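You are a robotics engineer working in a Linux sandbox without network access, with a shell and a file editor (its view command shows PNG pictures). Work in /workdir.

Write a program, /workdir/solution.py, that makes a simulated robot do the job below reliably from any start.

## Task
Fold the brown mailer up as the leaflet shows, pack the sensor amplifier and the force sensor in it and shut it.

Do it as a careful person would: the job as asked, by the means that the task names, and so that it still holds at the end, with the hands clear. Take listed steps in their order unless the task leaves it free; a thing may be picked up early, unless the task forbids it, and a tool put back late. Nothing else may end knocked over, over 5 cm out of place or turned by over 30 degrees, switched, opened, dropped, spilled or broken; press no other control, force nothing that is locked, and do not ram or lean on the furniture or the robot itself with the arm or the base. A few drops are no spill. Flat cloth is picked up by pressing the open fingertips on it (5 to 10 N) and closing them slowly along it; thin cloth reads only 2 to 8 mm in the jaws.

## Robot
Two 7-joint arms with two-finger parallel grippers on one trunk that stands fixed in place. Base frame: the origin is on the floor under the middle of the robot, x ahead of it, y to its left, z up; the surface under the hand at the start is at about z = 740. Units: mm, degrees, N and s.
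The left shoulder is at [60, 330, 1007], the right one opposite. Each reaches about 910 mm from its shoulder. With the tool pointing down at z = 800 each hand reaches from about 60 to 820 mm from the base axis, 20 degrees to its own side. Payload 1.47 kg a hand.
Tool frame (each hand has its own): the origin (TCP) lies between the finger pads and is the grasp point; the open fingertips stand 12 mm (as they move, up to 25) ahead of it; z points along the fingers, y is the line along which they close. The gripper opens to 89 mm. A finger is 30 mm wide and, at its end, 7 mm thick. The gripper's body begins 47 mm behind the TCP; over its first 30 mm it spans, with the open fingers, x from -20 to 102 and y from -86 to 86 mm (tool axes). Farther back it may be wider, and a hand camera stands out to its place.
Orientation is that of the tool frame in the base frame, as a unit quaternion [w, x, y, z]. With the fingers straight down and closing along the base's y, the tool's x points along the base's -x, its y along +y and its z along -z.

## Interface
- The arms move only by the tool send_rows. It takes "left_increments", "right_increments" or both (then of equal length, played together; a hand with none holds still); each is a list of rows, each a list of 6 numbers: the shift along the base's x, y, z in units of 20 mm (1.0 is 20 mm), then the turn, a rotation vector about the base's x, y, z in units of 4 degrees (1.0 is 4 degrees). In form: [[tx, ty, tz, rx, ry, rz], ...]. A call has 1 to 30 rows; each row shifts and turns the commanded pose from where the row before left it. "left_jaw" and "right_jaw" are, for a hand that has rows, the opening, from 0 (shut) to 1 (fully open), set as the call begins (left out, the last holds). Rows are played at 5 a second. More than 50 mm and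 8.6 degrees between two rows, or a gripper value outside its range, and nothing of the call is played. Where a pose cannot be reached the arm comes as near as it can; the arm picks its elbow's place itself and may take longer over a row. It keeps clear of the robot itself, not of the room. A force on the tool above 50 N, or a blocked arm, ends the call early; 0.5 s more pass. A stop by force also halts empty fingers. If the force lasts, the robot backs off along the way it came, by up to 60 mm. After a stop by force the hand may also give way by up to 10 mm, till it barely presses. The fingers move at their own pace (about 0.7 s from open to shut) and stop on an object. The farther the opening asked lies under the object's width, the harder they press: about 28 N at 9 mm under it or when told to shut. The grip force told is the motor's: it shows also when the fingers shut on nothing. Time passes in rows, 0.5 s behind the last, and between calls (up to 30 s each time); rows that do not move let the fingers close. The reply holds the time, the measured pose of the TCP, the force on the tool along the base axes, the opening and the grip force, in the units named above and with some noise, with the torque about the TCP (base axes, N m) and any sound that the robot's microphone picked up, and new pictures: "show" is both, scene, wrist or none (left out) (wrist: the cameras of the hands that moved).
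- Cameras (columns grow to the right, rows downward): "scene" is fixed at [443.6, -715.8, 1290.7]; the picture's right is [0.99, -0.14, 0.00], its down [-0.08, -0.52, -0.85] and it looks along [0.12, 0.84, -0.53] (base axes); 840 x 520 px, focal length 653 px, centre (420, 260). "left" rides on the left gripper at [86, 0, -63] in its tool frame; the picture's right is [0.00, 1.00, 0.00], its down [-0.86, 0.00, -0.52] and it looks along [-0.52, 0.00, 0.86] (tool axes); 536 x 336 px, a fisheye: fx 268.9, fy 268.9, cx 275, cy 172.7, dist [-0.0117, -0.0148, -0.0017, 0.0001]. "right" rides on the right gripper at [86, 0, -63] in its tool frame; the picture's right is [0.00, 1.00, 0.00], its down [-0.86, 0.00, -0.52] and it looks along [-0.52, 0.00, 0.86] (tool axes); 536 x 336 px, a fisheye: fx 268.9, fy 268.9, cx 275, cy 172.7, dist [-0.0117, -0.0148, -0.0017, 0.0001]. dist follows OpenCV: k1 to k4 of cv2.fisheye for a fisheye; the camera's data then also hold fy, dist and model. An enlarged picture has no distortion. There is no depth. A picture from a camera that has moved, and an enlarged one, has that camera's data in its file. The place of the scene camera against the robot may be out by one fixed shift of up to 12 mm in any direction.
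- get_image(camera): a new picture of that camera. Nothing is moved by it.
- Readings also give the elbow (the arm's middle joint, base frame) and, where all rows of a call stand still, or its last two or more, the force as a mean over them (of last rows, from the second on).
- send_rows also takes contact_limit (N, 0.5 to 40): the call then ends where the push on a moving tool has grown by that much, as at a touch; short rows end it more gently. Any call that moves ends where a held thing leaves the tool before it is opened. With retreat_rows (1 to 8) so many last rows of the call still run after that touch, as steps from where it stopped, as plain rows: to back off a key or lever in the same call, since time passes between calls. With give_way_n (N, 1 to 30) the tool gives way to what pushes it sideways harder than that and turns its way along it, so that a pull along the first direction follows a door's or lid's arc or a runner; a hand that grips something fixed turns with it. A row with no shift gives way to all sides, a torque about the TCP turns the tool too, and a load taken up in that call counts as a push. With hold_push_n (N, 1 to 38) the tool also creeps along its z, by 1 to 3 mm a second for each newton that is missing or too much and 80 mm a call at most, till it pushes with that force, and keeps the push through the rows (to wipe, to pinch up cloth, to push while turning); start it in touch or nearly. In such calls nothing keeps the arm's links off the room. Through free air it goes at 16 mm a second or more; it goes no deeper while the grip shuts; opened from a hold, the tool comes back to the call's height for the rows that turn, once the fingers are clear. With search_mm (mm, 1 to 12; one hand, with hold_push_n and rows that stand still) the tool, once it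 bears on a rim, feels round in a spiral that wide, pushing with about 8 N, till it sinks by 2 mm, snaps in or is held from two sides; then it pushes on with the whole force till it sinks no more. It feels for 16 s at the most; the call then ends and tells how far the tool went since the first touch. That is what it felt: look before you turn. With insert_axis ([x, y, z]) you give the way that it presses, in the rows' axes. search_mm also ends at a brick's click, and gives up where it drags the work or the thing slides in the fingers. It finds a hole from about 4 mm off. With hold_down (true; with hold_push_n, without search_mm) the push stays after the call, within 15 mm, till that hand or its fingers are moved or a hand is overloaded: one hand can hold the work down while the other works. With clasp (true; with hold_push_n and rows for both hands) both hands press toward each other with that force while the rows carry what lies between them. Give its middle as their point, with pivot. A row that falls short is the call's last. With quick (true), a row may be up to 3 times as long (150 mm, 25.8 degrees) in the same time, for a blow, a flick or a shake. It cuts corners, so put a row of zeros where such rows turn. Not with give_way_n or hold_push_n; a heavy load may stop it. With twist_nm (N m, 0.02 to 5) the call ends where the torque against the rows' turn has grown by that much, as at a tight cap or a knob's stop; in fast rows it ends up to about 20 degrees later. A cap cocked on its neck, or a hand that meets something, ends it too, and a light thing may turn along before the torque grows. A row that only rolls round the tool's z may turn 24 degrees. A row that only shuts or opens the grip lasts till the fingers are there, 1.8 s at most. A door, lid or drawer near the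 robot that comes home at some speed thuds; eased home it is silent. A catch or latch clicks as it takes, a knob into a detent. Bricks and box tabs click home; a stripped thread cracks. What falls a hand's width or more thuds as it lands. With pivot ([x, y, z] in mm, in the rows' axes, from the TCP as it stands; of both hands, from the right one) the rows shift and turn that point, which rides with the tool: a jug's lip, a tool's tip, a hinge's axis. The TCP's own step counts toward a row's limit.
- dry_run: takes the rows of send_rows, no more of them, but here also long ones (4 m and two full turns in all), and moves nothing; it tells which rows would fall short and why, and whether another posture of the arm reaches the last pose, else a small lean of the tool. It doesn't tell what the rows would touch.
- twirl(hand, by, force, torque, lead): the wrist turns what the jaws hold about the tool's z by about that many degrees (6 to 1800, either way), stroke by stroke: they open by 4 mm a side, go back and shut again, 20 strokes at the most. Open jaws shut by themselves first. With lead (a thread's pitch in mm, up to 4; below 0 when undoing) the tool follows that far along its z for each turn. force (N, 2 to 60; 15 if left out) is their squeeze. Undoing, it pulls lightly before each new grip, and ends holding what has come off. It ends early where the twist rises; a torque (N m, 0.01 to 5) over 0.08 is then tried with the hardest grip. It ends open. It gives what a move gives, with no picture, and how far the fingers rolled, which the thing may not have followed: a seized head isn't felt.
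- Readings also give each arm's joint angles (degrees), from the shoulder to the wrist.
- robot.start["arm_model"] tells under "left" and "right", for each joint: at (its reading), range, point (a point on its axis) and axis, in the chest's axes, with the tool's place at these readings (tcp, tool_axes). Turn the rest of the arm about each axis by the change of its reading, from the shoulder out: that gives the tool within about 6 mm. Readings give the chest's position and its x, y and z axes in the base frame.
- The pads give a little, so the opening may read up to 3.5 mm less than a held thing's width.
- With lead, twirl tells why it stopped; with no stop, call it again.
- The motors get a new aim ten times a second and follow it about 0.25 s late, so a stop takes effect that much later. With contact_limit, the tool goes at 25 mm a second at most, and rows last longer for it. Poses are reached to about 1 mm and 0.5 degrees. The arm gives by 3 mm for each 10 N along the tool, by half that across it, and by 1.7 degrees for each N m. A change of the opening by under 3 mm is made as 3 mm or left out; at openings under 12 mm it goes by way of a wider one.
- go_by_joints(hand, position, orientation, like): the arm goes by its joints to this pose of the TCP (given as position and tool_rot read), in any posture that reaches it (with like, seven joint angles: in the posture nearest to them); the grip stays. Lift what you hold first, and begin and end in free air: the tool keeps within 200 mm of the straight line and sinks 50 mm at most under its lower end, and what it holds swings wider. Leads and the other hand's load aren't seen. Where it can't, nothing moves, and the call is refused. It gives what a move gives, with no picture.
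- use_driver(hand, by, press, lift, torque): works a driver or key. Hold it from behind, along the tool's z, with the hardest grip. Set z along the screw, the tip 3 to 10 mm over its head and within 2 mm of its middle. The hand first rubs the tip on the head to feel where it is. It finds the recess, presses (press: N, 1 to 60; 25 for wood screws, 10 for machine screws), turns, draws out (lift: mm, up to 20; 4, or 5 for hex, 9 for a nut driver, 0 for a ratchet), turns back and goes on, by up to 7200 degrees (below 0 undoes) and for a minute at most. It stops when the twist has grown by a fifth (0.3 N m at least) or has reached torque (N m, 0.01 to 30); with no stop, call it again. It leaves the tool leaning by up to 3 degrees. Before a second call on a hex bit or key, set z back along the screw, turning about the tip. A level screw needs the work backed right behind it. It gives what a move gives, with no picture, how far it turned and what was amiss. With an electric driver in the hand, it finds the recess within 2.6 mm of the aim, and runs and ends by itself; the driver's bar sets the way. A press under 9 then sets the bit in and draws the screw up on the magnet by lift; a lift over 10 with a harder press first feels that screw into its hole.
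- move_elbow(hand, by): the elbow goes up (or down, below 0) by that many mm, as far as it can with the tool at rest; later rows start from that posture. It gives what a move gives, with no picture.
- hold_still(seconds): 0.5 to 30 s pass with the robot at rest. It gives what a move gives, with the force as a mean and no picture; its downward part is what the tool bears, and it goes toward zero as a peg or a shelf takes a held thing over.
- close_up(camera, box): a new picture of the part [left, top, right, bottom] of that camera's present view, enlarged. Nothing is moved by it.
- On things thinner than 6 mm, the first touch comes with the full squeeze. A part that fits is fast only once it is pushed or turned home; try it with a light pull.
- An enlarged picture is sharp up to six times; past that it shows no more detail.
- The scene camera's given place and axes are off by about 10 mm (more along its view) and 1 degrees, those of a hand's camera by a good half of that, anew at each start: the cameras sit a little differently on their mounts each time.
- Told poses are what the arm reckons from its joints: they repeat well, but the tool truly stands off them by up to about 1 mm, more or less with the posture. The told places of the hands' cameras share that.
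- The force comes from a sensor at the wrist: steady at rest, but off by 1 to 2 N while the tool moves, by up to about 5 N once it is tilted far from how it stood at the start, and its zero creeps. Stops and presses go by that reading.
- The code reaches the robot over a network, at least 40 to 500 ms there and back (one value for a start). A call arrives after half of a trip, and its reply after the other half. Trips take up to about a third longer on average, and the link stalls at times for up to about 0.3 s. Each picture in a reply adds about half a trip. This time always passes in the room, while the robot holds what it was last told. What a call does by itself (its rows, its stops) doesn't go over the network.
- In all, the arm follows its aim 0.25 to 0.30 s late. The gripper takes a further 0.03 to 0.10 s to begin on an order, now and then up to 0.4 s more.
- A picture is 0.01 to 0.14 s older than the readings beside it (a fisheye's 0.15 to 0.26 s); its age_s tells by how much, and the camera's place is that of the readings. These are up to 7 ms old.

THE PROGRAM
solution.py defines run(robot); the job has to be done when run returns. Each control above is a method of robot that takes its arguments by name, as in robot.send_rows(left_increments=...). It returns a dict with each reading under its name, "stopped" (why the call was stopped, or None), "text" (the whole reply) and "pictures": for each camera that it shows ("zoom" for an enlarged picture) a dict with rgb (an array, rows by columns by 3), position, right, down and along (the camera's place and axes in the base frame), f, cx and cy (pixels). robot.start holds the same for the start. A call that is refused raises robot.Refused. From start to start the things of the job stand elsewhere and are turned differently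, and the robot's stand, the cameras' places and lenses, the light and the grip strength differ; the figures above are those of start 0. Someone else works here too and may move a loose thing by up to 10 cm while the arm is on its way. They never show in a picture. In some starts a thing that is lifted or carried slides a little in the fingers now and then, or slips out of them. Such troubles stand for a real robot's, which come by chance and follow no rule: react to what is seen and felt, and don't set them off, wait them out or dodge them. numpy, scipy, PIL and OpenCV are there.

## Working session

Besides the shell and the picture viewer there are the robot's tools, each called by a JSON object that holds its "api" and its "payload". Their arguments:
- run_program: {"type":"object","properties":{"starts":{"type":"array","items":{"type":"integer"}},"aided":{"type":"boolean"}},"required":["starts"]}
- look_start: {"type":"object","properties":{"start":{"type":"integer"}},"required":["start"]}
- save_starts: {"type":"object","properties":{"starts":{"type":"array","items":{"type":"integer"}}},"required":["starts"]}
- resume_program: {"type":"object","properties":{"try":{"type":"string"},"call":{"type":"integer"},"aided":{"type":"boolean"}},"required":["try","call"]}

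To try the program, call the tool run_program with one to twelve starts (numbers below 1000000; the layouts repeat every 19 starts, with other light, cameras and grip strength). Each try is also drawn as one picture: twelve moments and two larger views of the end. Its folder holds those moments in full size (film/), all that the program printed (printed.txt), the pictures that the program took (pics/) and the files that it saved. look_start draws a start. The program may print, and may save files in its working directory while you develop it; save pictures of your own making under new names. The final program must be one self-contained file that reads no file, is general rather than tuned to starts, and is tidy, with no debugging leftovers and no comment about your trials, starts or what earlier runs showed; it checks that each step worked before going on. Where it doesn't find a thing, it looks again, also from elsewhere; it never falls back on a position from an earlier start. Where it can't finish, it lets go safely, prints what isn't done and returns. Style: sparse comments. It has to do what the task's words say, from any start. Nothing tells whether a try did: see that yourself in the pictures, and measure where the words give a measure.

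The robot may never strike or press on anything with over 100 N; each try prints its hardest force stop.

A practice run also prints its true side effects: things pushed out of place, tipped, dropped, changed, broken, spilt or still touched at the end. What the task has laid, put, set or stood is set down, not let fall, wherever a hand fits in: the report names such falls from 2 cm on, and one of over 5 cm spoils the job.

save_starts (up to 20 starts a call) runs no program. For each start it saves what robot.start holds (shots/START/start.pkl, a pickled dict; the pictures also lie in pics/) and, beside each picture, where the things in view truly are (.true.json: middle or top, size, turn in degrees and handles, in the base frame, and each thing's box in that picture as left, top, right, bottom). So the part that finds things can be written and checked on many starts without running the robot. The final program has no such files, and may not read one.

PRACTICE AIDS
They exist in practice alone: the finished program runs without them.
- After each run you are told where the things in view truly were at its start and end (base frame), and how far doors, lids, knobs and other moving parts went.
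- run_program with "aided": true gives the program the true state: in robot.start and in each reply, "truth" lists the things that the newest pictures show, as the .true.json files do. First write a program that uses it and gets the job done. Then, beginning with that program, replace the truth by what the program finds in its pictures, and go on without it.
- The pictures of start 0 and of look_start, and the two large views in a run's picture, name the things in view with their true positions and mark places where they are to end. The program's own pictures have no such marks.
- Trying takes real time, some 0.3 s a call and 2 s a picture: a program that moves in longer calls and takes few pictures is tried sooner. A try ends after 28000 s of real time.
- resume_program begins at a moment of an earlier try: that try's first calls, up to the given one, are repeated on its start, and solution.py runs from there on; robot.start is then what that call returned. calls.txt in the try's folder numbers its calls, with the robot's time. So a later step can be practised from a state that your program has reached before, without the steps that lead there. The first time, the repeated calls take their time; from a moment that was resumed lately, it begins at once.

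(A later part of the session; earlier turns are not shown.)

```bash
cd /workdir; cat core.py
```

```text
"""Fold the brown mailer, pack the amplifier and the force sensor in it, and shut it."""
import cv2
import numpy as np
from scipy import ndimage
from scipy.spatial.transform import Rotation

LEFT, RIGHT = "left", "right"
SIDE = {LEFT: 1, RIGHT: -1}
OTHER = {LEFT: RIGHT, RIGHT: LEFT}
FINGERS_DOWN = np.diag([-1.0, 1.0, -1.0])
UP = np.array([0.0, 0.0, 1.0])
FULL = 89.0
PLATE = 6.5
CARD = 1.9
TABLE = 740.0
POSTURE = [15, -10, -5, 120, 0, 70, -75]
LENS, SIGHT = np.array([86.0, 0.0, -63.0]), np.array([-0.358, 0.0, 0.934])


class Unfinished(Exception):
    pass


def sin(deg):
    return np.sin(np.radians(deg))


def cos(deg):
    return np.cos(np.radians(deg))


def turn(vector_deg):
    return Rotation.from_rotvec(vector_deg, degrees=True).as_matrix()


def turn_between(a, b):
    return Rotation.from_matrix(b @ a.T).as_rotvec(degrees=True)


def about_z(deg):
    return turn([0, 0, deg])


def tip_ahead(width):
    """How far the fingertips stand ahead of the TCP at this opening."""
    return np.sqrt(55.0 ** 2 - (width / 2 - 9) ** 2) - 29.8


def tip_reach(rot, direction, width=0.0):
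    """How far the fingertips stand out from their middle in that direction."""
    x, y, z = rot.T @ direction
    return 12 * abs(x) + (width / 2 + PLATE) * abs(y) + 4 * (np.hypot(x, z) - z)


def attitude(yaw, lean=0.0, toward=0.0):
    """Fingers down, rolled by yaw, the wrist leaning toward a compass direction."""
    return turn([-lean * sin(toward), lean * cos(toward), 0]) @ about_z(yaw) @ FINGERS_DOWN


def split_attitude(hand, rot):
    """Yaw (within the wrist's range), lean and its direction; the inverse of attitude."""
    up = -rot[:, 2]
    lean, toward = np.degrees(np.arccos(np.clip(up[2], -1, 1))), np.degrees(np.arctan2(up[1], up[0]))
    flat = rot.T @ attitude(0, lean, toward)
    yaw = np.degrees(np.arctan2(flat[1, 0], flat[0, 0]))
    return SIDE[hand] * ((SIDE[hand] * yaw + 70) % 360 - 70), lean, toward


def blend(hand, a, b, t):
    (ya, la, ta), (yb, lb, tb) = split_attitude(hand, a[1]), split_attitude(hand, b[1])
    lean = (1 - t) * la * np.array([cos(ta), sin(ta)]) + t * lb * np.array([cos(tb), sin(tb)])
    rot = attitude(ya + t * (yb - ya), np.hypot(*lean), np.degrees(np.arctan2(lean[1], lean[0])))
    tip = (1 - t) * (a[0] + 24 * a[1][:, 2]) + t * (b[0] + 24 * b[1][:, 2])
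    return tip - 24 * rot[:, 2], rot


def raised(pose, by):
    return pose[0] + by * UP, pose[1]


def spare_reach(hand, pose):
    """How much farther the arm could stretch at this pose."""
    along = pose[1][:, 2]
    wrist = pose[0] - 247 * along - [60, 330 * SIDE[hand], 1007]
    return 640 - np.hypot(wrist @ along, np.linalg.norm(np.cross(wrist, along)) - 76)


def increments(poses):
    return np.array([np.r_[(b[0] - a[0]) / 20, turn_between(a[1], b[1]) / 4] for a, b in zip(poses, poses[1:])])


class Arms:
    """Turns poses (TCP position, rotation matrix) into rows and keeps track of the commanded poses."""

    def __init__(self, robot):
        self.robot = robot
        self.reading = dict(robot.start)
        self.aim = {hand: self.pose(hand) for hand in SIDE}
        self.clicks = 0

    def note(self, reply):
        self.reading.update(reply)
        self.clicks += any("heard" in line and "click" in line for line in reply["text"].splitlines())

    def pose(self, hand):
        w, x, y, z = self.reading[hand + "_tool_rot"]
        return np.array(self.reading[hand + "_position"], float), Rotation.from_quat([x, y, z, w]).as_matrix()

    def force(self, hand):
        return np.array(self.reading[hand + "_ft_force"], float)

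    def width(self, hand):
        return self.reading[hand + "_gripper_width"]

    def shifted(self, hand, by):
        return self.aim[hand][0] + by, self.aim[hand][1]

    def subdivide(self, paths, step):
        poses = {hand: [self.aim[hand]] for hand in paths}
        for i in range(max(map(len, paths.values()))):
            ends = {hand: (poses[hand][-1], path[min(i, len(path) - 1)]) for hand, path in paths.items()}
            count = 1
            while True:
                legs = {hand: [a] + [blend(hand, a, b, k / count) for k in range(1, count)] + [b] for hand, (a, b) in ends.items()}
                rows = np.vstack([increments(leg) for leg in legs.values()])
                size = (np.linalg.norm(rows.reshape(-1, 2, 3), axis=2) / [step / 20, 2.1]).max()
                if size <= 1.001:
                    break
                count = max(count + 1, int(count * size))
            for hand, leg in legs.items():
                poses[hand] += leg[1:]
        return {hand: path[1:] for hand, path in poses.items()}

    def move(self, paths, jaws=None, step=40.0, **options):
        """Plays the paths of one or both hands together; tells whether they ran to their end."""
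        jaws = jaws or {}
        paths = {hand: path if isinstance(path, list) else [path] for hand, path in paths.items()}
        for hand in jaws:
            paths.setdefault(hand, [self.aim[hand]])
        options.update({hand + "_jaw": min(1.0, width / FULL) for hand, width in jaws.items()})
        restarts = 0
        while any(paths.values()):
            paths = self.subdivide(paths, step)
            batch = {hand: path[:30] for hand, path in paths.items()}
            rows = {hand + "_increments": increments([self.aim[hand]] + part).tolist() for hand, part in batch.items()}
            self.note(self.robot.send_rows(**rows, **options))
            stopped, pushing = self.reading["stopped"], "hold_push_n" in options
            if stopped:
                self.aim.update({hand: self.pose(hand) for hand in batch})
                # Open fingers that were merely pushed apart also count as having let something go.
                if "left the tool" not in stopped or restarts == 2:
                    return False
                restarts += 1
                misses = sum(np.linalg.norm([pose[0] - self.aim[hand][0] for pose in part], axis=1) for hand, part in batch.items())
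                paths = {hand: path[int(np.argmin(misses)):] for hand, path in paths.items()}
            elif all([self.settle(hand, part[-1], pushing) for hand, part in batch.items()]):
                paths = {hand: path[30:] for hand, path in paths.items()}
            elif restarts == 2:
                return False
            else:
                restarts += 1
                paths = {hand: path[len(batch[hand]) - 1:] for hand, path in paths.items()}
        return True

    def settle(self, hand, goal, pushing):
        """Works out the commanded pose after a call; tells whether the hand got to its goal."""
        position, rot = self.pose(hand)
        miss, twist = position - goal[0], turn_between(goal[1], rot)
        if pushing:
            self.aim[hand] = position - self.force(hand) * [0.15, 0.15, 0.3], goal[1]
        elif hand + " hand out of reach" in self.reading["text"] or np.linalg.norm(miss) > 12 or np.linalg.norm(twist) > 8:
            self.aim[hand] = position, rot
            return np.linalg.norm(miss) < 2 and np.linalg.norm(twist) < 2
        elif np.linalg.norm(self.force(hand)) < 1.5:
            self.aim[hand] = goal[0] + 0.5 * miss, turn(0.5 * twist) @ goal[1]
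        else:
            self.aim[hand] = goal
        return True

    def go_by_joints(self, hand, pose):
        """Goes there in the usual posture, whichever way the wrist was wound."""
        x, y, z, w = Rotation.from_matrix(pose[1]).as_quat()
        self.note(self.robot.go_by_joints(hand=hand, position=list(pose[0]), orientation=[w, x, y, z], like=POSTURE))
        self.aim[hand] = self.pose(hand)

    def wait(self, seconds):
        for done in np.arange(0, seconds, 30):
            self.note(self.robot.hold_still(seconds=float(min(30, seconds - done))))

    def grip(self, hand, width):
        self.move({}, {hand: width})

    def press(self, hand, force, path=None, along=(0, 0, -1), rows=5, **options):
        path = path or [self.aim[hand]] * rows
        return self.move({hand: path}, hold_push_n=force, insert_axis=[float(x) for x in along], **options)

    def let_up(self, hand):
        """Ends a press. Its aim lies some way under the surface, so the hand rises straight."""
        self.move({hand: self.shifted(hand, 26 * UP)}, step=20)
        self.aim[hand] = self.pose(hand)

    def back_off(self, hand, by):
        return self.move({hand: self.shifted(hand, -by * self.aim[hand][1][:, 2])})
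```

```bash
cd /workdir; cat see.py
```

```text
def symmetric(half):
    return half + [(u, -v) for u, v in half[::-1]]


def strip(u0, u1, v0, v1):
    return [(u0, v0), (u1, v0), (u1, v1), (u0, v1)]


def blank_panels():
    """Each panel's parent, a point and the direction of its hinge, and its outline in the flat blank."""
    ear = [(48.2, 78.3), (48.2, 116), (52, 119.7), (86.2, 119.7), (100.7, 95), (101.8, 78.3)]
    wing = [(106, 72.4), (107, 81), (109.6, 87.5), (115.4, 97.3), (122.6, 105.7), (132.3, 114.2), (143, 122.3), (170.6, 122.3), (188.6, 72.4)]
    panels = {
        "base": (None, (0, 0), (0, 0), strip(-46, 46.2, -80.6, 80.6)),
        "front": ("base", (-46, 0), (0, 1), symmetric([(-92.7, 2.4), (-97, 8.8), (-103.3, 11), (-103.3, 78.3), (-46, 78.3)])),
        "back": ("base", (46.2, 0), (0, -1), strip(46.2, 104.2, -78.3, 78.3)),
        "lid": ("back", (104.2, 0), (0, -1), strip(104.2, 194, -72.4, 72.4)),
        "tuck": ("lid", (194, 0), (0, -1), symmetric([(194, 68.7), (220, 68.7), (231, 66.3), (239.5, 60.5), (244.2, 53), (245.8, 44)])),
    }
    for hand, side in SIDE.items():
        for name, parent, hinge, outline in (
            ("front ear", "front", 78.3, [(-u, v) for u, v in ear]),
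            ("back ear", "back", 78.3, ear),
            ("wing", "lid", 72.4, wing),
            ("outer", "base", 80.6, strip(-46.5, 46.5, 80.6, 138.8)),
            ("top", hand + " outer", 138.8, strip(-43.5, 43.5, 138.8, 143.6)),
            ("inner", hand + " top", 143.6, [(-43.3, 143.6), (43.3, 143.6), (40.3, 199.4), (-40.3, 199.4)]),
        ):
            panels[hand + " " + name] = parent, (0, side * hinge), (side, 0), [(u, side * v) for u, v in outline]
    return panels


def border(outline, spacing=4.0):
    """Points along a flat outline, with the outward direction at each."""
    corners = np.array([(u, v, 0.0) for u, v in outline])
    sense = np.sign(np.cross(corners, np.roll(corners, -1, 0))[:, 2].sum())
    points, outward = [], []
    for a, b in zip(corners, np.roll(corners, -1, 0)):
        length = np.linalg.norm(b - a)
        count = max(1, round(length / spacing))
        points += [a + (b - a) * (k + 0.5) / count for k in range(count)]
        outward += [sense * np.cross(b - a, UP) / length] * count
    return np.array(points), np.array(outward)


PANELS = blank_panels()
BORDERS = {name: border(panel[3]) for name, panel in PANELS.items()}
PANEL_ENDS = np.cumsum([len(points) for points, _ in BORDERS.values()])[:-1]
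MOUNT_SPREAD = [0.7, 0.7, 0.7, 5, 5, 8, 0.3]
POSE_SPREAD = [0.1, 0.1, 0.1, 0.6, 0.6, 0.6, 0.01]


def panel_frames(place, folds):
    """The rotation and shift that take each panel from the flat blank to where it is."""
    frames = {None: (about_z(place[2]), np.array([place[0], place[1], TABLE + CARD / 2]))}
    for name, (parent, point, axis, _) in PANELS.items():
        (rot, shift), point = frames[parent], np.array([*point, 0.0])
        own = rot @ turn(np.array([*axis, 0.0]) * folds[name]) if folds.get(name) else rot
        frames[name] = own, shift + rot @ point - own @ point
    return frames


def mailer_rim(place, folds):
    """Rows of (point, outward direction, offset to one face) along the edges of all panels."""
    frames, rows = panel_frames(place, folds), []
    for name, (points, outward) in BORDERS.items():
        rot, shift = frames[name]
        rows.append(np.stack([points @ rot.T + shift, outward @ rot.T, np.tile(rot[:, 2] * CARD / 2, (len(points), 1))], 1))
    return np.vstack(rows)


def brownness(rgb):
    return (rgb[..., 0] - rgb[..., 2]) / (rgb.sum(-1) + 0.1)


def is_card(rgb):
    return (brownness(rgb) > 0.09) & (rgb[..., 1] > 0.55 * rgb[..., 0]) & (rgb[..., 1] > rgb[..., 2]) & (rgb.sum(-1) > 0.4)


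def is_bare(rgb):
    return (np.abs(brownness(rgb)) < 0.07) & (rgb.min(-1) > 0.35)


def is_blue(rgb):
    return (brownness(rgb) < -0.11) & (rgb[..., 2] > 1.2 * rgb[..., 1])


def grid(low, high, cell, height=0.0):
    x, y = np.meshgrid(np.arange(low[0], high[0], cell), np.arange(low[1], high[1], cell), indexing="ij")
    return np.stack([x, y, np.full(x.shape, TABLE + height)], -1)


def fill(shape, polygons):
    mask = np.zeros(shape[:2], np.uint8)
    for polygon in polygons:
        cv2.fillPoly(mask, [np.round(np.asarray(polygon) * 8).astype(np.int32)], 1, shift=3)
    return mask


class View:
    """A hand camera's picture.

    Its told axes, place and focal length are corrected by the camera's mount and by this one pose's error.
    """

    def __init__(self, picture, mount):
        self.picture, self.mount, self.pose_error = picture, mount, np.zeros(7)
        self.axes = np.array([picture[key] for key in ("right", "down", "along")], float)
        rgb = picture["rgb"].astype(np.float32)
        dimmest = np.where(rgb.max(2) < 250, rgb.min(2), 0)
        self.rgb = rgb / np.median(rgb[dimmest >= np.percentile(dimmest, 90)], axis=0)
        card, grey = is_card(self.rgb).astype(np.uint8), np.log(self.rgb.mean(-1) + 0.05)
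        self.evidence = card * 1.0 - is_bare(self.rgb)
        detail = np.abs(cv2.GaussianBlur(grey, None, 0.6) - cv2.GaussianBlur(grey, None, 1.6))
        self.roughness = cv2.blur(detail * cv2.morphologyEx(card, cv2.MORPH_CLOSE, np.ones((5, 5))), (3, 3))

    def project(self, points, nudge=0):
        mount, picture = self.mount + self.pose_error + nudge, self.picture
        x, y, z = np.moveaxis(((points - picture["position"]) @ self.axes.T - mount[3:6]) @ turn(mount[:3]), -1, 0)
        off = np.hypot(x, y) + 1e-9
        angle = np.minimum(np.arctan2(off, z), 1.4)
        scale = angle * np.polyval([*picture["dist"][::-1], 1], angle ** 2) / off * (1 + mount[6] / 100)
        return np.stack([picture["cx"] + picture["f"] * scale * x, picture["cy"] + picture["fy"] * scale * y], -1)

    def colours(self, pixels):
        """White-balanced colours at a two-dimensional array of pixels; black outside the picture."""
        return cv2.remap(self.rgb, pixels.astype(np.float32), None, cv2.INTER_LINEAR)

    def overhead(self, points):
        return self.colours(self.project(points))

    def cover(self, points):
        return fill(self.rgb.shape, np.split(self.project(points), PANEL_ENDS))

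    def edges(self, rim, reach):
        """Finds the edges between card and table near the model's outline.

        Gives the rim's rows that matched, the face that shows at each, the edges' pixels and normals,
        and how many rows could have matched.
        """
        points, outward, thickness = rim.transpose(1, 0, 2)
        pixels = self.project(points)
        tangent = self.project(points + np.cross(outward, thickness)) - pixels
        normal = tangent[:, ::-1] * [1, -1] / (np.linalg.norm(tangent, axis=1, keepdims=True) + 1e-9)
        out, face = (((self.project(points + step) - pixels) * normal).sum(1, keepdims=True) for step in (outward, thickness))
        normal, face = normal * np.sign(out), np.sign(face * out)
        pixels = self.project(points + face * thickness)
        covered = self.cover(points + thickness) | self.cover(points - thickness)
        probes = pixels[:, None] + normal[:, None] * np.array([2.0, 3.5, 5.0])[:, None]
        exposed = cv2.remap(covered, probes.astype(np.float32), None, cv2.INTER_NEAREST, borderValue=1).max(1) == 0
        steps = np.arange(-reach - 3, reach + 3.1, 0.5)
        rgb = self.colours(pixels[:, None] + normal[:, None] * steps[:, None])
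        drop = -ndimage.gaussian_filter1d(rgb[..., 0] - rgb[..., 2], 2.0, axis=1, order=1)[:, 5:-5]
        drop *= is_card(rgb[:, :-10]) & is_bare(rgb[:, 10:])
        at, rows = drop[:, 1:-1].argmax(1) + 1, np.arange(len(rim))
        before, peak, after = (drop[rows, at + k] for k in (-1, 0, 1))
        found = exposed & (peak > 0.006) & (peak >= before) & (peak >= after)
        offset = steps[at + 5] + 0.25 * (after - before) / (2 * peak - before - after + 1e-9)
        unhidden = (is_card(rgb) | is_bare(rgb))[:, [0, -1]].all(1)
        return rows[found], face[found], (pixels + normal * offset[:, None])[found], normal[found], (exposed & unhidden).sum()


def search_blank(views, cell=4.0, half=68):
    """The place at which the flat blank covers the most brown and leaves the least around it."""
    points = grid((200, -550), (900, 450), cell, CARD)
    colours = [view.overhead(points) for view in views]
    evidence = np.mean([is_card(rgb) * 1.0 - is_bare(rgb) for rgb in colours], 0).astype(np.float32)
    found = []
    for angle in range(-180, 180, 4):
        shape = fill((2 * half + 1,) * 2, [(panel[3] @ about_z(angle)[:2, :2].T)[:, ::-1] / cell + half for panel in PANELS.values()])
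        template = (2.0 * shape - cv2.dilate(shape, np.ones((11, 11), np.uint8))).astype(np.float32)
        score = cv2.filter2D(evidence, -1, template, borderType=cv2.BORDER_CONSTANT) / np.abs(template).sum()
        found.append((score.max(), *points[np.unravel_index(score.argmax(), score.shape)][:2], angle))
    return np.array(max(found)[1:])


def coverage(views, points):
    return sum((view.cover(points) * view.evidence).sum() for view in views)


def search_place(views, place, folds):
    """The place near this one at which the model covers the most brown."""
    points = mailer_rim(np.zeros(3), folds)[:, 0]
    for step in (1, 0.3):
        places = place + step * np.mgrid[-4:5, -4:5, -3:4].reshape(3, -1).T * [25, 25, 10]
        place = max(places, key=lambda one: coverage(views, points @ about_z(one[2]).T + [*one[:2], 0]))
    return place


def search_folds(views, place, folds, free):
    for name in free:
        options = [{**folds, name: folds.get(name, 0) + change} for change in sorted(range(-90, 31, 5), key=abs)]
        folds = max(options, key=lambda one: coverage(views, mailer_rim(place, one)[:, 0]))
    return folds


def fold_by_cut_edge(views, place, folds, name):
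    """Against other card a flap shows only by the flutes in its cut edge."""
    _, hinge, axis, _ = PANELS[name]
    points = BORDERS[name][0]
    points = points[np.abs(np.cross(points - [*hinge, 0], [*axis, 0])[:, 2]) > 6]

    def score(angle):
        rot, shift = panel_frames(place, {**folds, name: angle})[name]
        edge = points @ rot.T + shift
        edge = edge[None, edge[:, 2] >= min(TABLE + 35, np.median(edge[:, 2]))]
        return sum(cv2.remap(view.roughness, view.project(edge).astype(np.float32), None, cv2.INTER_LINEAR).mean() for view in views)

    return max(range(0, 121, 2), key=score)


def fit_mailer(views, place, folds, free=(), mounts=(), reaches=(16, 8, 4, 3)):
    """Lays the model's outline on the pictures' edges by its place, the free folds and the given mounts.

    Gives the place, the folds and the share of the outline that fits in the worst picture.
    """
    model = np.r_[place, [folds.get(name, 0) for name in free]]
    corrections = [*mounts, *(view.pose_error for view in views)]
    for correction in corrections:
        correction[:] = 0
    expected = np.concatenate([model, *corrections])
    spread = np.r_[30, 30, 15, [8] * len(free), MOUNT_SPREAD * len(mounts), POSE_SPREAD * len(views)]

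    def unpack(values):
        return values[:3], {**folds, **dict(zip(free, values[3:]))}

    def misses(change=0, nudge=0):
        rim = mailer_rim(*unpack(model + change))
        return np.concatenate([((view.project(rim[rows, 0] + face * rim[rows, 2], nudge) - pixels) * normal).sum(1)
                               for view, (rows, face, pixels, normal, _) in zip(views, matches)])

    for reach in reaches:
        matches = [view.edges(mailer_rim(*unpack(model)), reach) for view in views]
        counts = [len(match[0]) for match in matches]
        for _ in range(4):
            miss = misses()
            by_model = np.transpose([misses(change=step) - miss for step in 0.1 * np.eye(len(model))]) / 0.1
            by_camera = np.transpose([misses(nudge=step) - miss for step in 0.1 * np.eye(7)]) / 0.1
            slopes = np.hstack([by_model] + [by_camera * np.repeat([one is view.mount or one is view.pose_error for view in views], counts)[:, None]
                                             for one in corrections])
            weighted = slopes.T / (max(1.0, reach / 3) ** 2 + miss ** 2)
            pull = weighted @ miss + (np.concatenate([model, *corrections]) - expected) / spread ** 2
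            steps = np.linalg.solve(weighted @ slopes + np.diag(spread ** -2.0), pull)
            model -= steps[:len(model)]
            for correction, step in zip(corrections, steps[len(model):].reshape(-1, 7)):
                correction -= step
    fitting = np.split(np.abs(misses()) < 2, np.cumsum(counts)[:-1])
    return (*unpack(model), min((fits.sum() / match[4] for fits, match in zip(fitting, matches) if match[4] >= 30), default=0))


def amplifiers(view, points, cell):
    """Blue blocks of the amplifier's size, as (score, x, y, direction of the long side)."""
    top, foot = view.overhead(points + 17 * UP), view.overhead(points)
    hulls = []
    for rgb in (top, foot):
        mask = cv2.morphologyEx(is_blue(cv2.blur(rgb, (2 * int(1 / cell) + 1,) * 2)).astype(np.uint8), cv2.MORPH_OPEN, np.ones((3, 3), np.uint8))
        mask = cv2.morphologyEx(mask, cv2.MORPH_CLOSE, np.ones((int(8 / cell) | 1,) * 2, np.uint8))
        hulls.append(fill(mask.shape, [cv2.convexHull(contour) for contour in cv2.findContours(mask, cv2.RETR_EXTERNAL, cv2.CHAIN_APPROX_SIMPLE)[0]]))
    found = []
    for contour in cv2.findContours(hulls[0] & hulls[1], cv2.RETR_EXTERNAL, cv2.CHAIN_APPROX_SIMPLE)[0]:
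        corners = cv2.boxPoints(cv2.minAreaRect(contour))[:, ::-1] * cell + points[0, 0, :2]
        short, long = sorted((corners[1] - corners[0], corners[2] - corners[1]), key=np.linalg.norm)
        error = np.hypot(np.linalg.norm(long) + cell - 70, np.linalg.norm(short) + cell - 42)
        if error < 20:
            around = foot[np.abs(np.linalg.norm(points[..., :2] - corners.mean(0), axis=2) - 55) < 6]
            if (is_bare(around) | is_card(around)).mean() > 0.3:
                found.append((1 - error / 30, *corners.mean(0), np.degrees(np.arctan2(long[1], long[0]))))
    return found


def force_sensors(view, points, cell):
    """Pale discs with a ring of six dark holes, as (score, x, y, 0)."""
    rgb = view.overhead(points + 18.5 * UP)
    grey = np.log(rgb.mean(-1) + 0.1)
    holes = cv2.GaussianBlur(grey, None, 4 / cell) - cv2.GaussianBlur(grey, None, 1.3 / cell)
    pale = cv2.blur(((np.abs(brownness(rgb)) < 0.08) & (rgb.min(-1) > 0.25)).astype(np.float32), (int(30 / cell) | 1,) * 2)
    shifts = [np.float32([[1, 0, 19 / cell * cos(angle)], [0, 1, 19 / cell * sin(angle)]]) for angle in range(0, 360, 6)]
    ring = [cv2.warpAffine(holes, shift, holes.shape[::-1]) for shift in shifts]
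    score = np.max([np.min(ring[k::10], 0) - np.max(ring[(k + 5) % 10::10], 0).clip(0) for k in range(10)], 0) * (pale > 0.7)
    peaks = (score == ndimage.maximum_filter(score, int(30 / cell))) & (score > 0.025)
    return [(min(1.0, 8 * score[i, j]), *points[i, j, :2], 0.0) for i, j in np.argwhere(peaks)]


class TableMap:
    """Where the table is bare, on a grid."""

    LOW, HIGH, CELL = (250, -520), (880, 480), 5.0

    def __init__(self, views):
        self.points = grid(self.LOW, self.HIGH, self.CELL)
        bare = seen = 0
        for view in views:
            pixels, ray = view.project(self.points), self.points - view.picture["position"]
            clear_of_fingers = (pixels[..., 1] > 2) & (pixels[..., 1] < 0.66 * len(view.rgb))
            usable = clear_of_fingers & (np.abs(pixels[..., 0] - view.picture["cx"]) < 215) & (np.linalg.norm(ray[..., :2], axis=2) < -1.3 * ray[..., 2])
            bare, seen = bare + (usable & is_bare(view.colours(pixels))), seen + usable
        self.bare = bare > 0.7 * seen
        wide = ndimage.binary_opening(self.bare, np.ones((5, 5)))
        self.front_edge = self.LOW[0] + self.CELL * np.percentile([*wide.argmax(0)[wide.any(0)], len(wide)], 20)

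    def cell(self, spot):
        return tuple(np.clip(np.round((np.array(spot[:2]) - self.LOW) / self.CELL), 0, np.array(self.bare.shape) - 1).astype(int))

    def clearance(self, places, outlines):
        """The distance from these outlines at all of these places; below zero inside them."""
        polygons = [((outline @ about_z(place[2])[:2, :2].T + place[:2] - self.LOW) / self.CELL)[:, ::-1] for place in places for outline in outlines]
        inside = fill(self.bare.shape, polygons) > 0
        return self.CELL * (ndimage.distance_transform_edt(~inside) - ndimage.distance_transform_edt(inside))


def view_pose(target, rot, distance):
    """The hand's pose from which its camera sees the target, clear of the fingers."""
    return np.array(target, float) - rot @ (LENS + distance * SIGHT), rot


class Eyes:
    def __init__(self, arms):
        self.arms = arms
        self.mounts = {hand: np.zeros(7) for hand in SIDE}

    def look(self, hands):
        self.arms.wait(0.6)
        return [View(self.arms.robot.get_image(camera=hand)["pictures"][hand], self.mounts[hand]) for hand in hands]

    def look_at_table(self, x, y, spread, yaw, lean, toward, distance):
        """Both hands look at once, to the left and to the right of a place."""
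        poses = {hand: view_pose((x, y + side * spread, TABLE), attitude(side * yaw, lean, side * toward), distance) for hand, side in SIDE.items()}
        self.arms.move(poses, {LEFT: FULL, RIGHT: FULL})
        return self.look(SIDE)
```

```bash
cd /workdir; cat fold.py
```

```text
FRONT, BACK, WALL = -46.0, 46.2, 57.3
EAR, SIDE_HINGE, OUTER, TOP = 78.3, 80.6, 58.2, 4.8
FRONT_ANGLE = 87


class Box:
    """The mailer's place and folds. Its frame: u toward the lid, v to the left, z up from the table.

    Points and attitudes are given as for the left hand and are mirrored for the right one.
    """

    def __init__(self):
        self.place, self.folds = np.zeros(3), {}

    def to_base(self, point):
        return about_z(self.place[2]) @ np.array(point, float) + [self.place[0], self.place[1], TABLE]

    def from_base(self, point):
        return about_z(-self.place[2]) @ (np.array(point, float) - [self.place[0], self.place[1], TABLE])

    def direction(self, hand, vector):
        return about_z(self.place[2]) @ np.multiply(vector, [1, SIDE[hand], 1])

    def tool(self, hand, position, rot):
        mirror = np.diag([1.0, SIDE[hand], 1.0])
        return self.to_base(mirror @ position), about_z(self.place[2]) @ mirror @ rot @ mirror

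    def pose(self, hand, point, rot, width=0.0, finger=0):
        """Puts the middle of the fingertips at the point, or with finger=+-1 the end of that pad."""
        return self.tool(hand, np.array(point, float) - rot @ [0, finger * width / 2, tip_ahead(width)], rot)

    def touch(self, hand, point, normal, rot, width=0.0):
        """Puts the fingertips against the face that has this point and normal."""
        normal = np.array(normal, float)
        return self.pose(hand, point + normal * tip_reach(rot, -normal, width), rot, width)

    def view(self, hand, target=(0, 40, 20), lean=45, distance=270):
        return self.tool(hand, *view_pose(target, attitude(90, lean, 90), distance))


def front_point(angle, radius, v, out=0.0):
    return np.array([FRONT - radius * cos(angle) - out * sin(angle), v, CARD / 2 + radius * sin(angle) - out * cos(angle)])


class Worker:
    def __init__(self, arms, eyes, box):
        self.arms, self.eyes, self.box = arms, eyes, box

    def travel(self, goals, jaws=None, height=150):
        """Up to a clear height, across, and down to the goals."""
        paths = {}
        for hand, (position, rot) in goals.items():
            start, start_rot = self.arms.aim[hand]
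            level = max(TABLE + height, position[2])
            paths[hand] = [(np.r_[start[:2], max(level, start[2])], start_rot), (np.r_[position[:2], level], rot), (position, rot)]
        return self.arms.move(paths, jaws)

    def hold(self, hand, u, v, rot, force=20):
        goal = self.box.touch(hand, (u, v, CARD), UP, rot)
        self.travel({hand: raised(goal, 14)}, {hand: 0}, 60)
        self.arms.move({hand: raised(goal, 3)}, step=10)
        self.arms.press(hand, force, rows=4)
        # The arm gives sideways as it presses; take that pull off the card.
        eased = self.arms.shifted(hand, self.arms.force(hand) * [0.3, 0.3, 0])
        self.arms.press(hand, force, [eased] * 3, hold_down=True)

    def locate(self, views, free=()):
        """Takes the mailer's place and its free folds from the pictures, if the model fits them."""
        box, ears = self.box, [name for name in free if name.endswith("ear")]
        free = [name for name in free if name not in ears]
        fits = [fit_mailer(views, box.place, box.folds, free, reaches=(12, 6, 3, 3))]
        if fits[0][2] < 0.72:
            fits.append(fit_mailer(views, search_place(views, box.place, box.folds), box.folds, free))
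            fits.append(fit_mailer(views, box.place, search_folds(views, box.place, box.folds, free), free))
        place, folds, share = max(fits, key=lambda fit: fit[2])
        folds.update({name: fold_by_cut_edge(views, place, folds, name) for name in ears})
        DEV.compare(place, folds, free + ears, share, views)
        if share > 0.5:
            box.place, box.folds = place, folds
        return share > 0.5

    def measure(self, hands, free=(), **view):
        """Looks at the mailer from the sides."""
        for shift in ((0, 0, 0), (-25, 0, 40), (0, 0, 90)):
            poses = {hand: self.box.view(hand, **view) for hand in hands}
            self.travel({hand: (position + shift, rot) for hand, (position, rot) in poses.items()}, {hand: 0 for hand in hands}, 120)
            views = self.eyes.look(hands)
            if self.locate(views, free):
                return views
        raise Unfinished("the mailer is not as it should be")

    def fold_until(self, name, least, fold, hands, free=(), **view):
        """Folds again until the pictures show that the panel stays at this angle or beyond."""
        for _ in range(3):
            fold()
            self.measure(hands, (name, *free), **view)
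            if self.box.folds[name] >= least:
                return
        raise Unfinished("the %s panel would not stay folded" % name)

    def has_card(self, hand):
        return 0.8 < self.arms.width(hand) < 4


class Walls(Worker):
    def drag(self, place):
        """Slides the flat blank with the open fingers.

        It follows about half of the stroke, and it turns only while it slides; hence the small circles.
        """
        arms, box = self.arms, self.box
        hand = LEFT if box.place[1] > -20 else RIGHT
        miss = place - box.place
        stroke = np.r_[miss[:2], 0] * min(1.8, 160 / np.linalg.norm(miss[:2]))
        twist = np.clip(2.2 * miss[2], -70, 70)
        start = box.to_base((0, 0, CARD + tip_ahead(80))) - stroke / 4
        circle = min(10, abs(twist) / 4)
        path = [(start + t * stroke + circle * np.array([cos(720 * t) - 1, sin(720 * t), 0]), attitude(45 * SIDE[hand] + (t - 0.5) * twist))
                for t in np.linspace(0, 1, 25)]
        self.travel({OTHER[hand]: (np.array([430, 330 * SIDE[OTHER[hand]], 950.0]), attitude(90 * SIDE[OTHER[hand]]))})
        self.travel({hand: raised(path[0], 15)}, {hand: 80})
        arms.move({hand: raised(path[0], 3)}, step=10)
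        arms.press(hand, 6, rows=4)
        arms.press(hand, 6, [raised(pose, arms.aim[hand][0][2] - start[2]) for pose in path])
        arms.let_up(hand)
        arms.move({hand: raised(arms.aim[hand], 120)})

    def pinch_pose(self, hand, v=40):
        return self.box.pose(hand, front_point(90, 30, v), attitude(90))

    def catch_front(self, hand, height, first, angles, then=(), v=40, width=40):
        """Presses one pad on the front wall's edge and takes it along an arc; tells whether it still bears on it."""
        arms, inward = self.arms, self.box.direction(hand, [1, 0, 0])
        start = self.box.pose(hand, (FRONT - WALL - 4, v, height), attitude(90, 3, 180), width, 1)
        self.travel({hand: raised(start, 6)}, {hand: width}, 20)
        arms.move({hand: start}, step=3)
        arms.press(hand, 4, along=inward, rows=9)
        arc = [(WALL * (cos(first) - cos(angle)) + min(1.3, 0.07 * (angle - first)), WALL * (sin(angle) - sin(first))) for angle in angles]
        arms.move({hand: [arms.shifted(hand, along * inward + up * UP) for along, up in arc + list(then)]})
        arms.wait(1.5)
        DEV.show('up')
        return arms.force(hand) @ inward < -0.9

    def raise_front(self, hand):
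        """Swings the front wall of the flat blank upright and pinches it; tells whether that worked."""
        arms, box, other = self.arms, self.box, OTHER[hand]
        expected = box.place
        self.travel({other: box.view(other, (-20, 90, 0)), hand: box.view(hand, (-50, 40, 0))})
        self.hold(other, 25, -25, attitude(180, 35, 30), 28)
        held = self.locate(self.eyes.look([hand])) and np.abs(box.place - expected).max() < 10
        for height in (0.5, 0.2, 0.8, 0.0, 0.5, -0.4, 1.1, 0.3) if held else ():
            # A small first lift sets the crease, so that the edge stays off the table for the full swing.
            caught = self.catch_front(hand, height, 0, (11, 23))
            arms.move({hand: arms.shifted(hand, box.direction(hand, [-12, 0, 0]))})
            if caught:
                self.catch_front(hand, height + 0.3, 5, (16, 28, 40, 52, 64, 76), [(50, 42)])
                arms.move({hand: box.pose(hand, front_point(85, 32, 40, 1), attitude(90), 26, 1)}, {hand: 26})
                arms.move({hand: self.pinch_pose(hand)}, {hand: 14})
                arms.grip(hand, 0)
                DEV.show('pinch', [hand])
                if self.has_card(hand):
                    box.folds["front"] = 90
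                    break
                arms.move({hand: raised(arms.aim[hand], 40)})
                arms.move({hand: arms.shifted(hand, box.direction(hand, [-45, 0, 0]))})
        arms.let_up(other)
        arms.move({other: [box.pose(other, (40, 90, 50), attitude(180, 30, 60)), box.view(other)]})
        return self.has_card(hand)

    def swing(self, hand, angle=146, v=40):
        """Creases the back wall by swinging the base up over it while the lid is held down."""
        arms, other = self.arms, OTHER[hand]

        def pose(a):
            lean = np.interp(a, [0, 90, 145], [0, 10, 20])
            span = BACK - FRONT - np.interp(a, [30, 70], [0, 0.7])
            hinge = np.array([BACK - span * cos(a), v, CARD / 2 + span * sin(a)])
            return self.box.pose(hand, hinge + 30 * np.array([sin(lean), 0, cos(lean)]), attitude(90, lean, 0))

        self.hold(other, 172, 100, attitude(90, 42, 85))
        arms.move({hand: [pose(a) for a in np.linspace(8, angle, 16)]})
        arms.wait(12)
        DEV.show('swing')
        arms.move({hand: [pose(a) for a in np.linspace(angle, 90, 7)[1:]]})
        arms.let_up(other)
        arms.back_off(other, 90)
        arms.move({hand: [pose(a) for a in np.linspace(80, 0, 9)]})
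        self.box.folds["back"] = 76

    def crease_front(self, hand, angle=145):
        arms, box, other = self.arms, self.box, OTHER[hand]

        def pose(a, v, radius=47):
            return box.pose(hand, front_point(a, radius, v, 1), attitude(90, np.interp(a, [90, 130], [0, 14]), 180), 20, 1)

        self.hold(other, 15, 125, attitude(90, 45, 90), 25)
        arms.move({hand: pose(90, 40, 30)}, {hand: 20})
        arms.move({hand: [pose(88, 40, 45), pose(88, -20, 45)]}, step=15)
        arms.move({hand: [pose(a, -20) for a in np.linspace(100, angle, 6)]}, step=15)
        arms.wait(12)
        DEV.show('front')
        arms.move({hand: [pose(a, -20) for a in np.linspace(angle, 75, 8)[1:]]}, step=15)
        arms.move({hand: self.side_pinch(hand)}, {hand: 30}, step=15)
        arms.let_up(other)
        box.folds["front"] = FRONT_ANGLE

    def side_pinch(self, hand):
        return self.box.pose(hand, front_point(FRONT_ANGLE, 36, 38), turn([0, FRONT_ANGLE - 90, 0]) @ attitude(90, 34, 90))

    def carry(self, hand, place):
        """Moves the mailer by the pinched front wall."""
        start = self.arms.aim[hand]
        held = self.box.from_base(start[0]), about_z(-self.box.place[2]) @ start[1]
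        self.box.place = np.array(place, float)
        end = self.box.to_base(held[0]), about_z(place[2]) @ held[1]
        self.arms.move({hand: [raised(start, 2), raised(end, 2), end]}, step=15)

    def unpinch(self, hand):
        self.arms.grip(hand, 22)
        self.arms.move({hand: [raised(self.arms.aim[hand], 45), self.box.pose(hand, (-46, 160, 110), attitude(90, 30, 90))]})

    def pinch_front(self, hand):
        """Makes sure that this hand holds the creased front wall, and the other one doesn't."""
        arms = self.arms
        if self.has_card(OTHER[hand]):
            self.unpinch(OTHER[hand])
        for attempt in range(4):
            if self.has_card(hand):
                return
            if attempt:
                self.unpinch(hand)
                self.measure([hand], ("front", "back", "lid"))
            if np.linalg.norm(arms.aim[hand][0] - self.side_pinch(hand)[0]) > 8:
                self.travel({hand: raised(self.side_pinch(hand), 45)}, {hand: 30}, 100)
                arms.move({hand: self.side_pinch(hand)}, step=20)
            arms.grip(hand, 0)
        if not self.has_card(hand):
            raise Unfinished("the front wall could not be gripped")

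    def fold_ear(self, hand, end, angle=146):
        """Over-folds the front (end=-1) or the back (end=1) ear so that it stays along the side."""

        def pose(a, gap=0.0):
            along, normal = np.array([-end * sin(a), cos(a), 0]), np.array([end * cos(a), sin(a), 0])
            radius = np.interp(a, [0, 30, 60, 90, 145], [33, 31, 27, 30, 34])
            rot = about_z(end * np.interp(a, [0, 45, 145], [-15, 0, 6])) @ attitude(0, 56, 90)
            hinge = np.array([FRONT if end < 0 else BACK + np.interp(a, [90, 145], [1.5, 4]), EAR, np.interp(a, [60, 100], [14, 18])])
            return self.box.touch(hand, hinge + radius * along + (CARD / 2 + gap) * normal, normal, rot)

        self.pinch_front(OTHER[hand])
        self.travel({hand: self.box.pose(hand, (end * 78, 140, 24), about_z(-15 * end) @ attitude(0, 56, 90))}, {hand: 0}, 24)
        self.arms.move({hand: [pose(0, 12)] + [pose(a) for a in np.linspace(0, angle, 11)]})
        self.arms.wait(3)
        self.arms.move({hand: [pose(a) for a in np.linspace(angle, 70, 5)[1:]] + [self.box.pose(hand, (end * 10, 140, 24), attitude(0, 56, 90))]})
        self.box.folds[hand + (" front ear" if end < 0 else " back ear")] = 83

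    def right_back_wall(self, hand):
        """The back wall sags under the lid, and the first tab would fix it as it stands."""
        path = [self.box.pose(hand, (u, v, 80), attitude(0, 56, 90)) for u, v in ((10, 175), (110, 175), (110, 85), (57, 85))]
        self.arms.move({hand: path[:3]}, {hand: 0})
        self.arms.move({hand: [path[3], path[2]]}, step=10)
        self.arms.move({hand: path[1::-1]})
        self.box.folds["back"] = 82

    def roll_side(self, hand):
        """Raises the side wall, rolls its inner half over the ears and presses the tab into its slot."""
        arms, box, other = self.arms, self.box, OTHER[hand]
        steep = attitude(0, 48, 90)

        def chain(outer, inner, radius=36):
            top = np.array([0, SIDE_HINGE + OUTER * cos(outer) + TOP * cos((outer + inner) / 2), OUTER * sin(outer) + TOP * sin((outer + inner) / 2)])
            return top + radius * np.array([0, cos(inner), sin(inner)]), np.array([0, sin(inner), -cos(inner)])

        def fork(point, lean, width, finger=-1):
            return box.pose(hand, point, turn([0, -10, 0]) @ attitude(0, lean, 90), width, finger)

        def lead(outer, inner, lean, width):
            point, normal = chain(outer, inner)
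            return fork(point + normal + [0, PLATE * abs(normal[1]), 0], lean, width)

        self.pinch_front(other)
        upright = arms.aim[other]
        pivot, tilt = box.to_base([0, -SIDE[hand] * SIDE_HINGE, 0]), turn(box.direction(hand, [12 * SIDE[hand], 0, 0]))
        self.travel({hand: box.pose(hand, (0, 225, 12), steep)}, {hand: 0}, 60)
        arms.move({other: (pivot + tilt @ (upright[0] - pivot), tilt @ upright[1])}, step=15)
        arms.move({hand: box.pose(hand, (0, 180, 12), steep)}, step=20)
        arms.move({other: upright}, step=15)
        arms.move({hand: [box.touch(hand, *chain(outer, 1.8 * outer), steep) for outer in (20, 30, 40, 50)]})
        arms.move({hand: lead(50, 90, 45, 28)}, {hand: 28})
        arms.move({hand: lead(50, 90, 45, 56)}, {hand: 56})
        arms.move({hand: [lead(62, 112, 42, 56), lead(74, 135, 38, 56), lead(84, 158, 32, 56), fork((0, 38, 61), 25, 56)]}, step=20)
        for v, z, lean, width in ((37, 46, 16, 51), (42, 30, 8, 43), (50, 18, 2, 33), (58, 13, 0, 24)):
            arms.move({hand: fork((0, v, z), lean, width)}, {hand: width}, step=10)
        clicks = arms.clicks
        arms.move({hand: fork((0, 77.5, 14), 0, 6, 0)}, {hand: 0})
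        arms.wait(0.5)
        arms.press(hand, 24, rows=8)
        DEV.show('shut')
        rolled = 2.2 * CARD < arms.width(hand) < 6 * CARD
        arms.press(hand, 3)
        arms.grip(hand, 20)
        arms.move({hand: fork((-3, 78.2, 72), 0, 20, 0)})
        if rolled and arms.clicks == clicks:
            self.seat_tab(hand)
        arms.move({hand: box.pose(hand, (-30, 130, 100), attitude(30, 15, 135))})
        box.folds.update({hand + " outer": 90, hand + " top": 90, hand + " inner": 90, "back": 88})

    def seat_tab(self, hand):
        """Presses on the inner wall's upper edge with the step on the finger's back till the tab clicks."""
        arms, clicks = self.arms, self.arms.clicks

        def pose(v, z):
            return self.box.pose(hand, (-3, v, z), turn([0, -10, 0]) @ attitude(0, 12, 270))

        arms.move({hand: pose(62, 72)}, {hand: 0})
        arms.move({hand: [pose(62, 55), pose(68, 54)]}, step=8)
        for force in (14, 18, 22, 26, 30):
            arms.press(hand, force, rows=5)
            DEV.show('seat')
            if arms.clicks > clicks:
                break
        arms.let_up(hand)
        arms.move({hand: pose(66, 85)})
```

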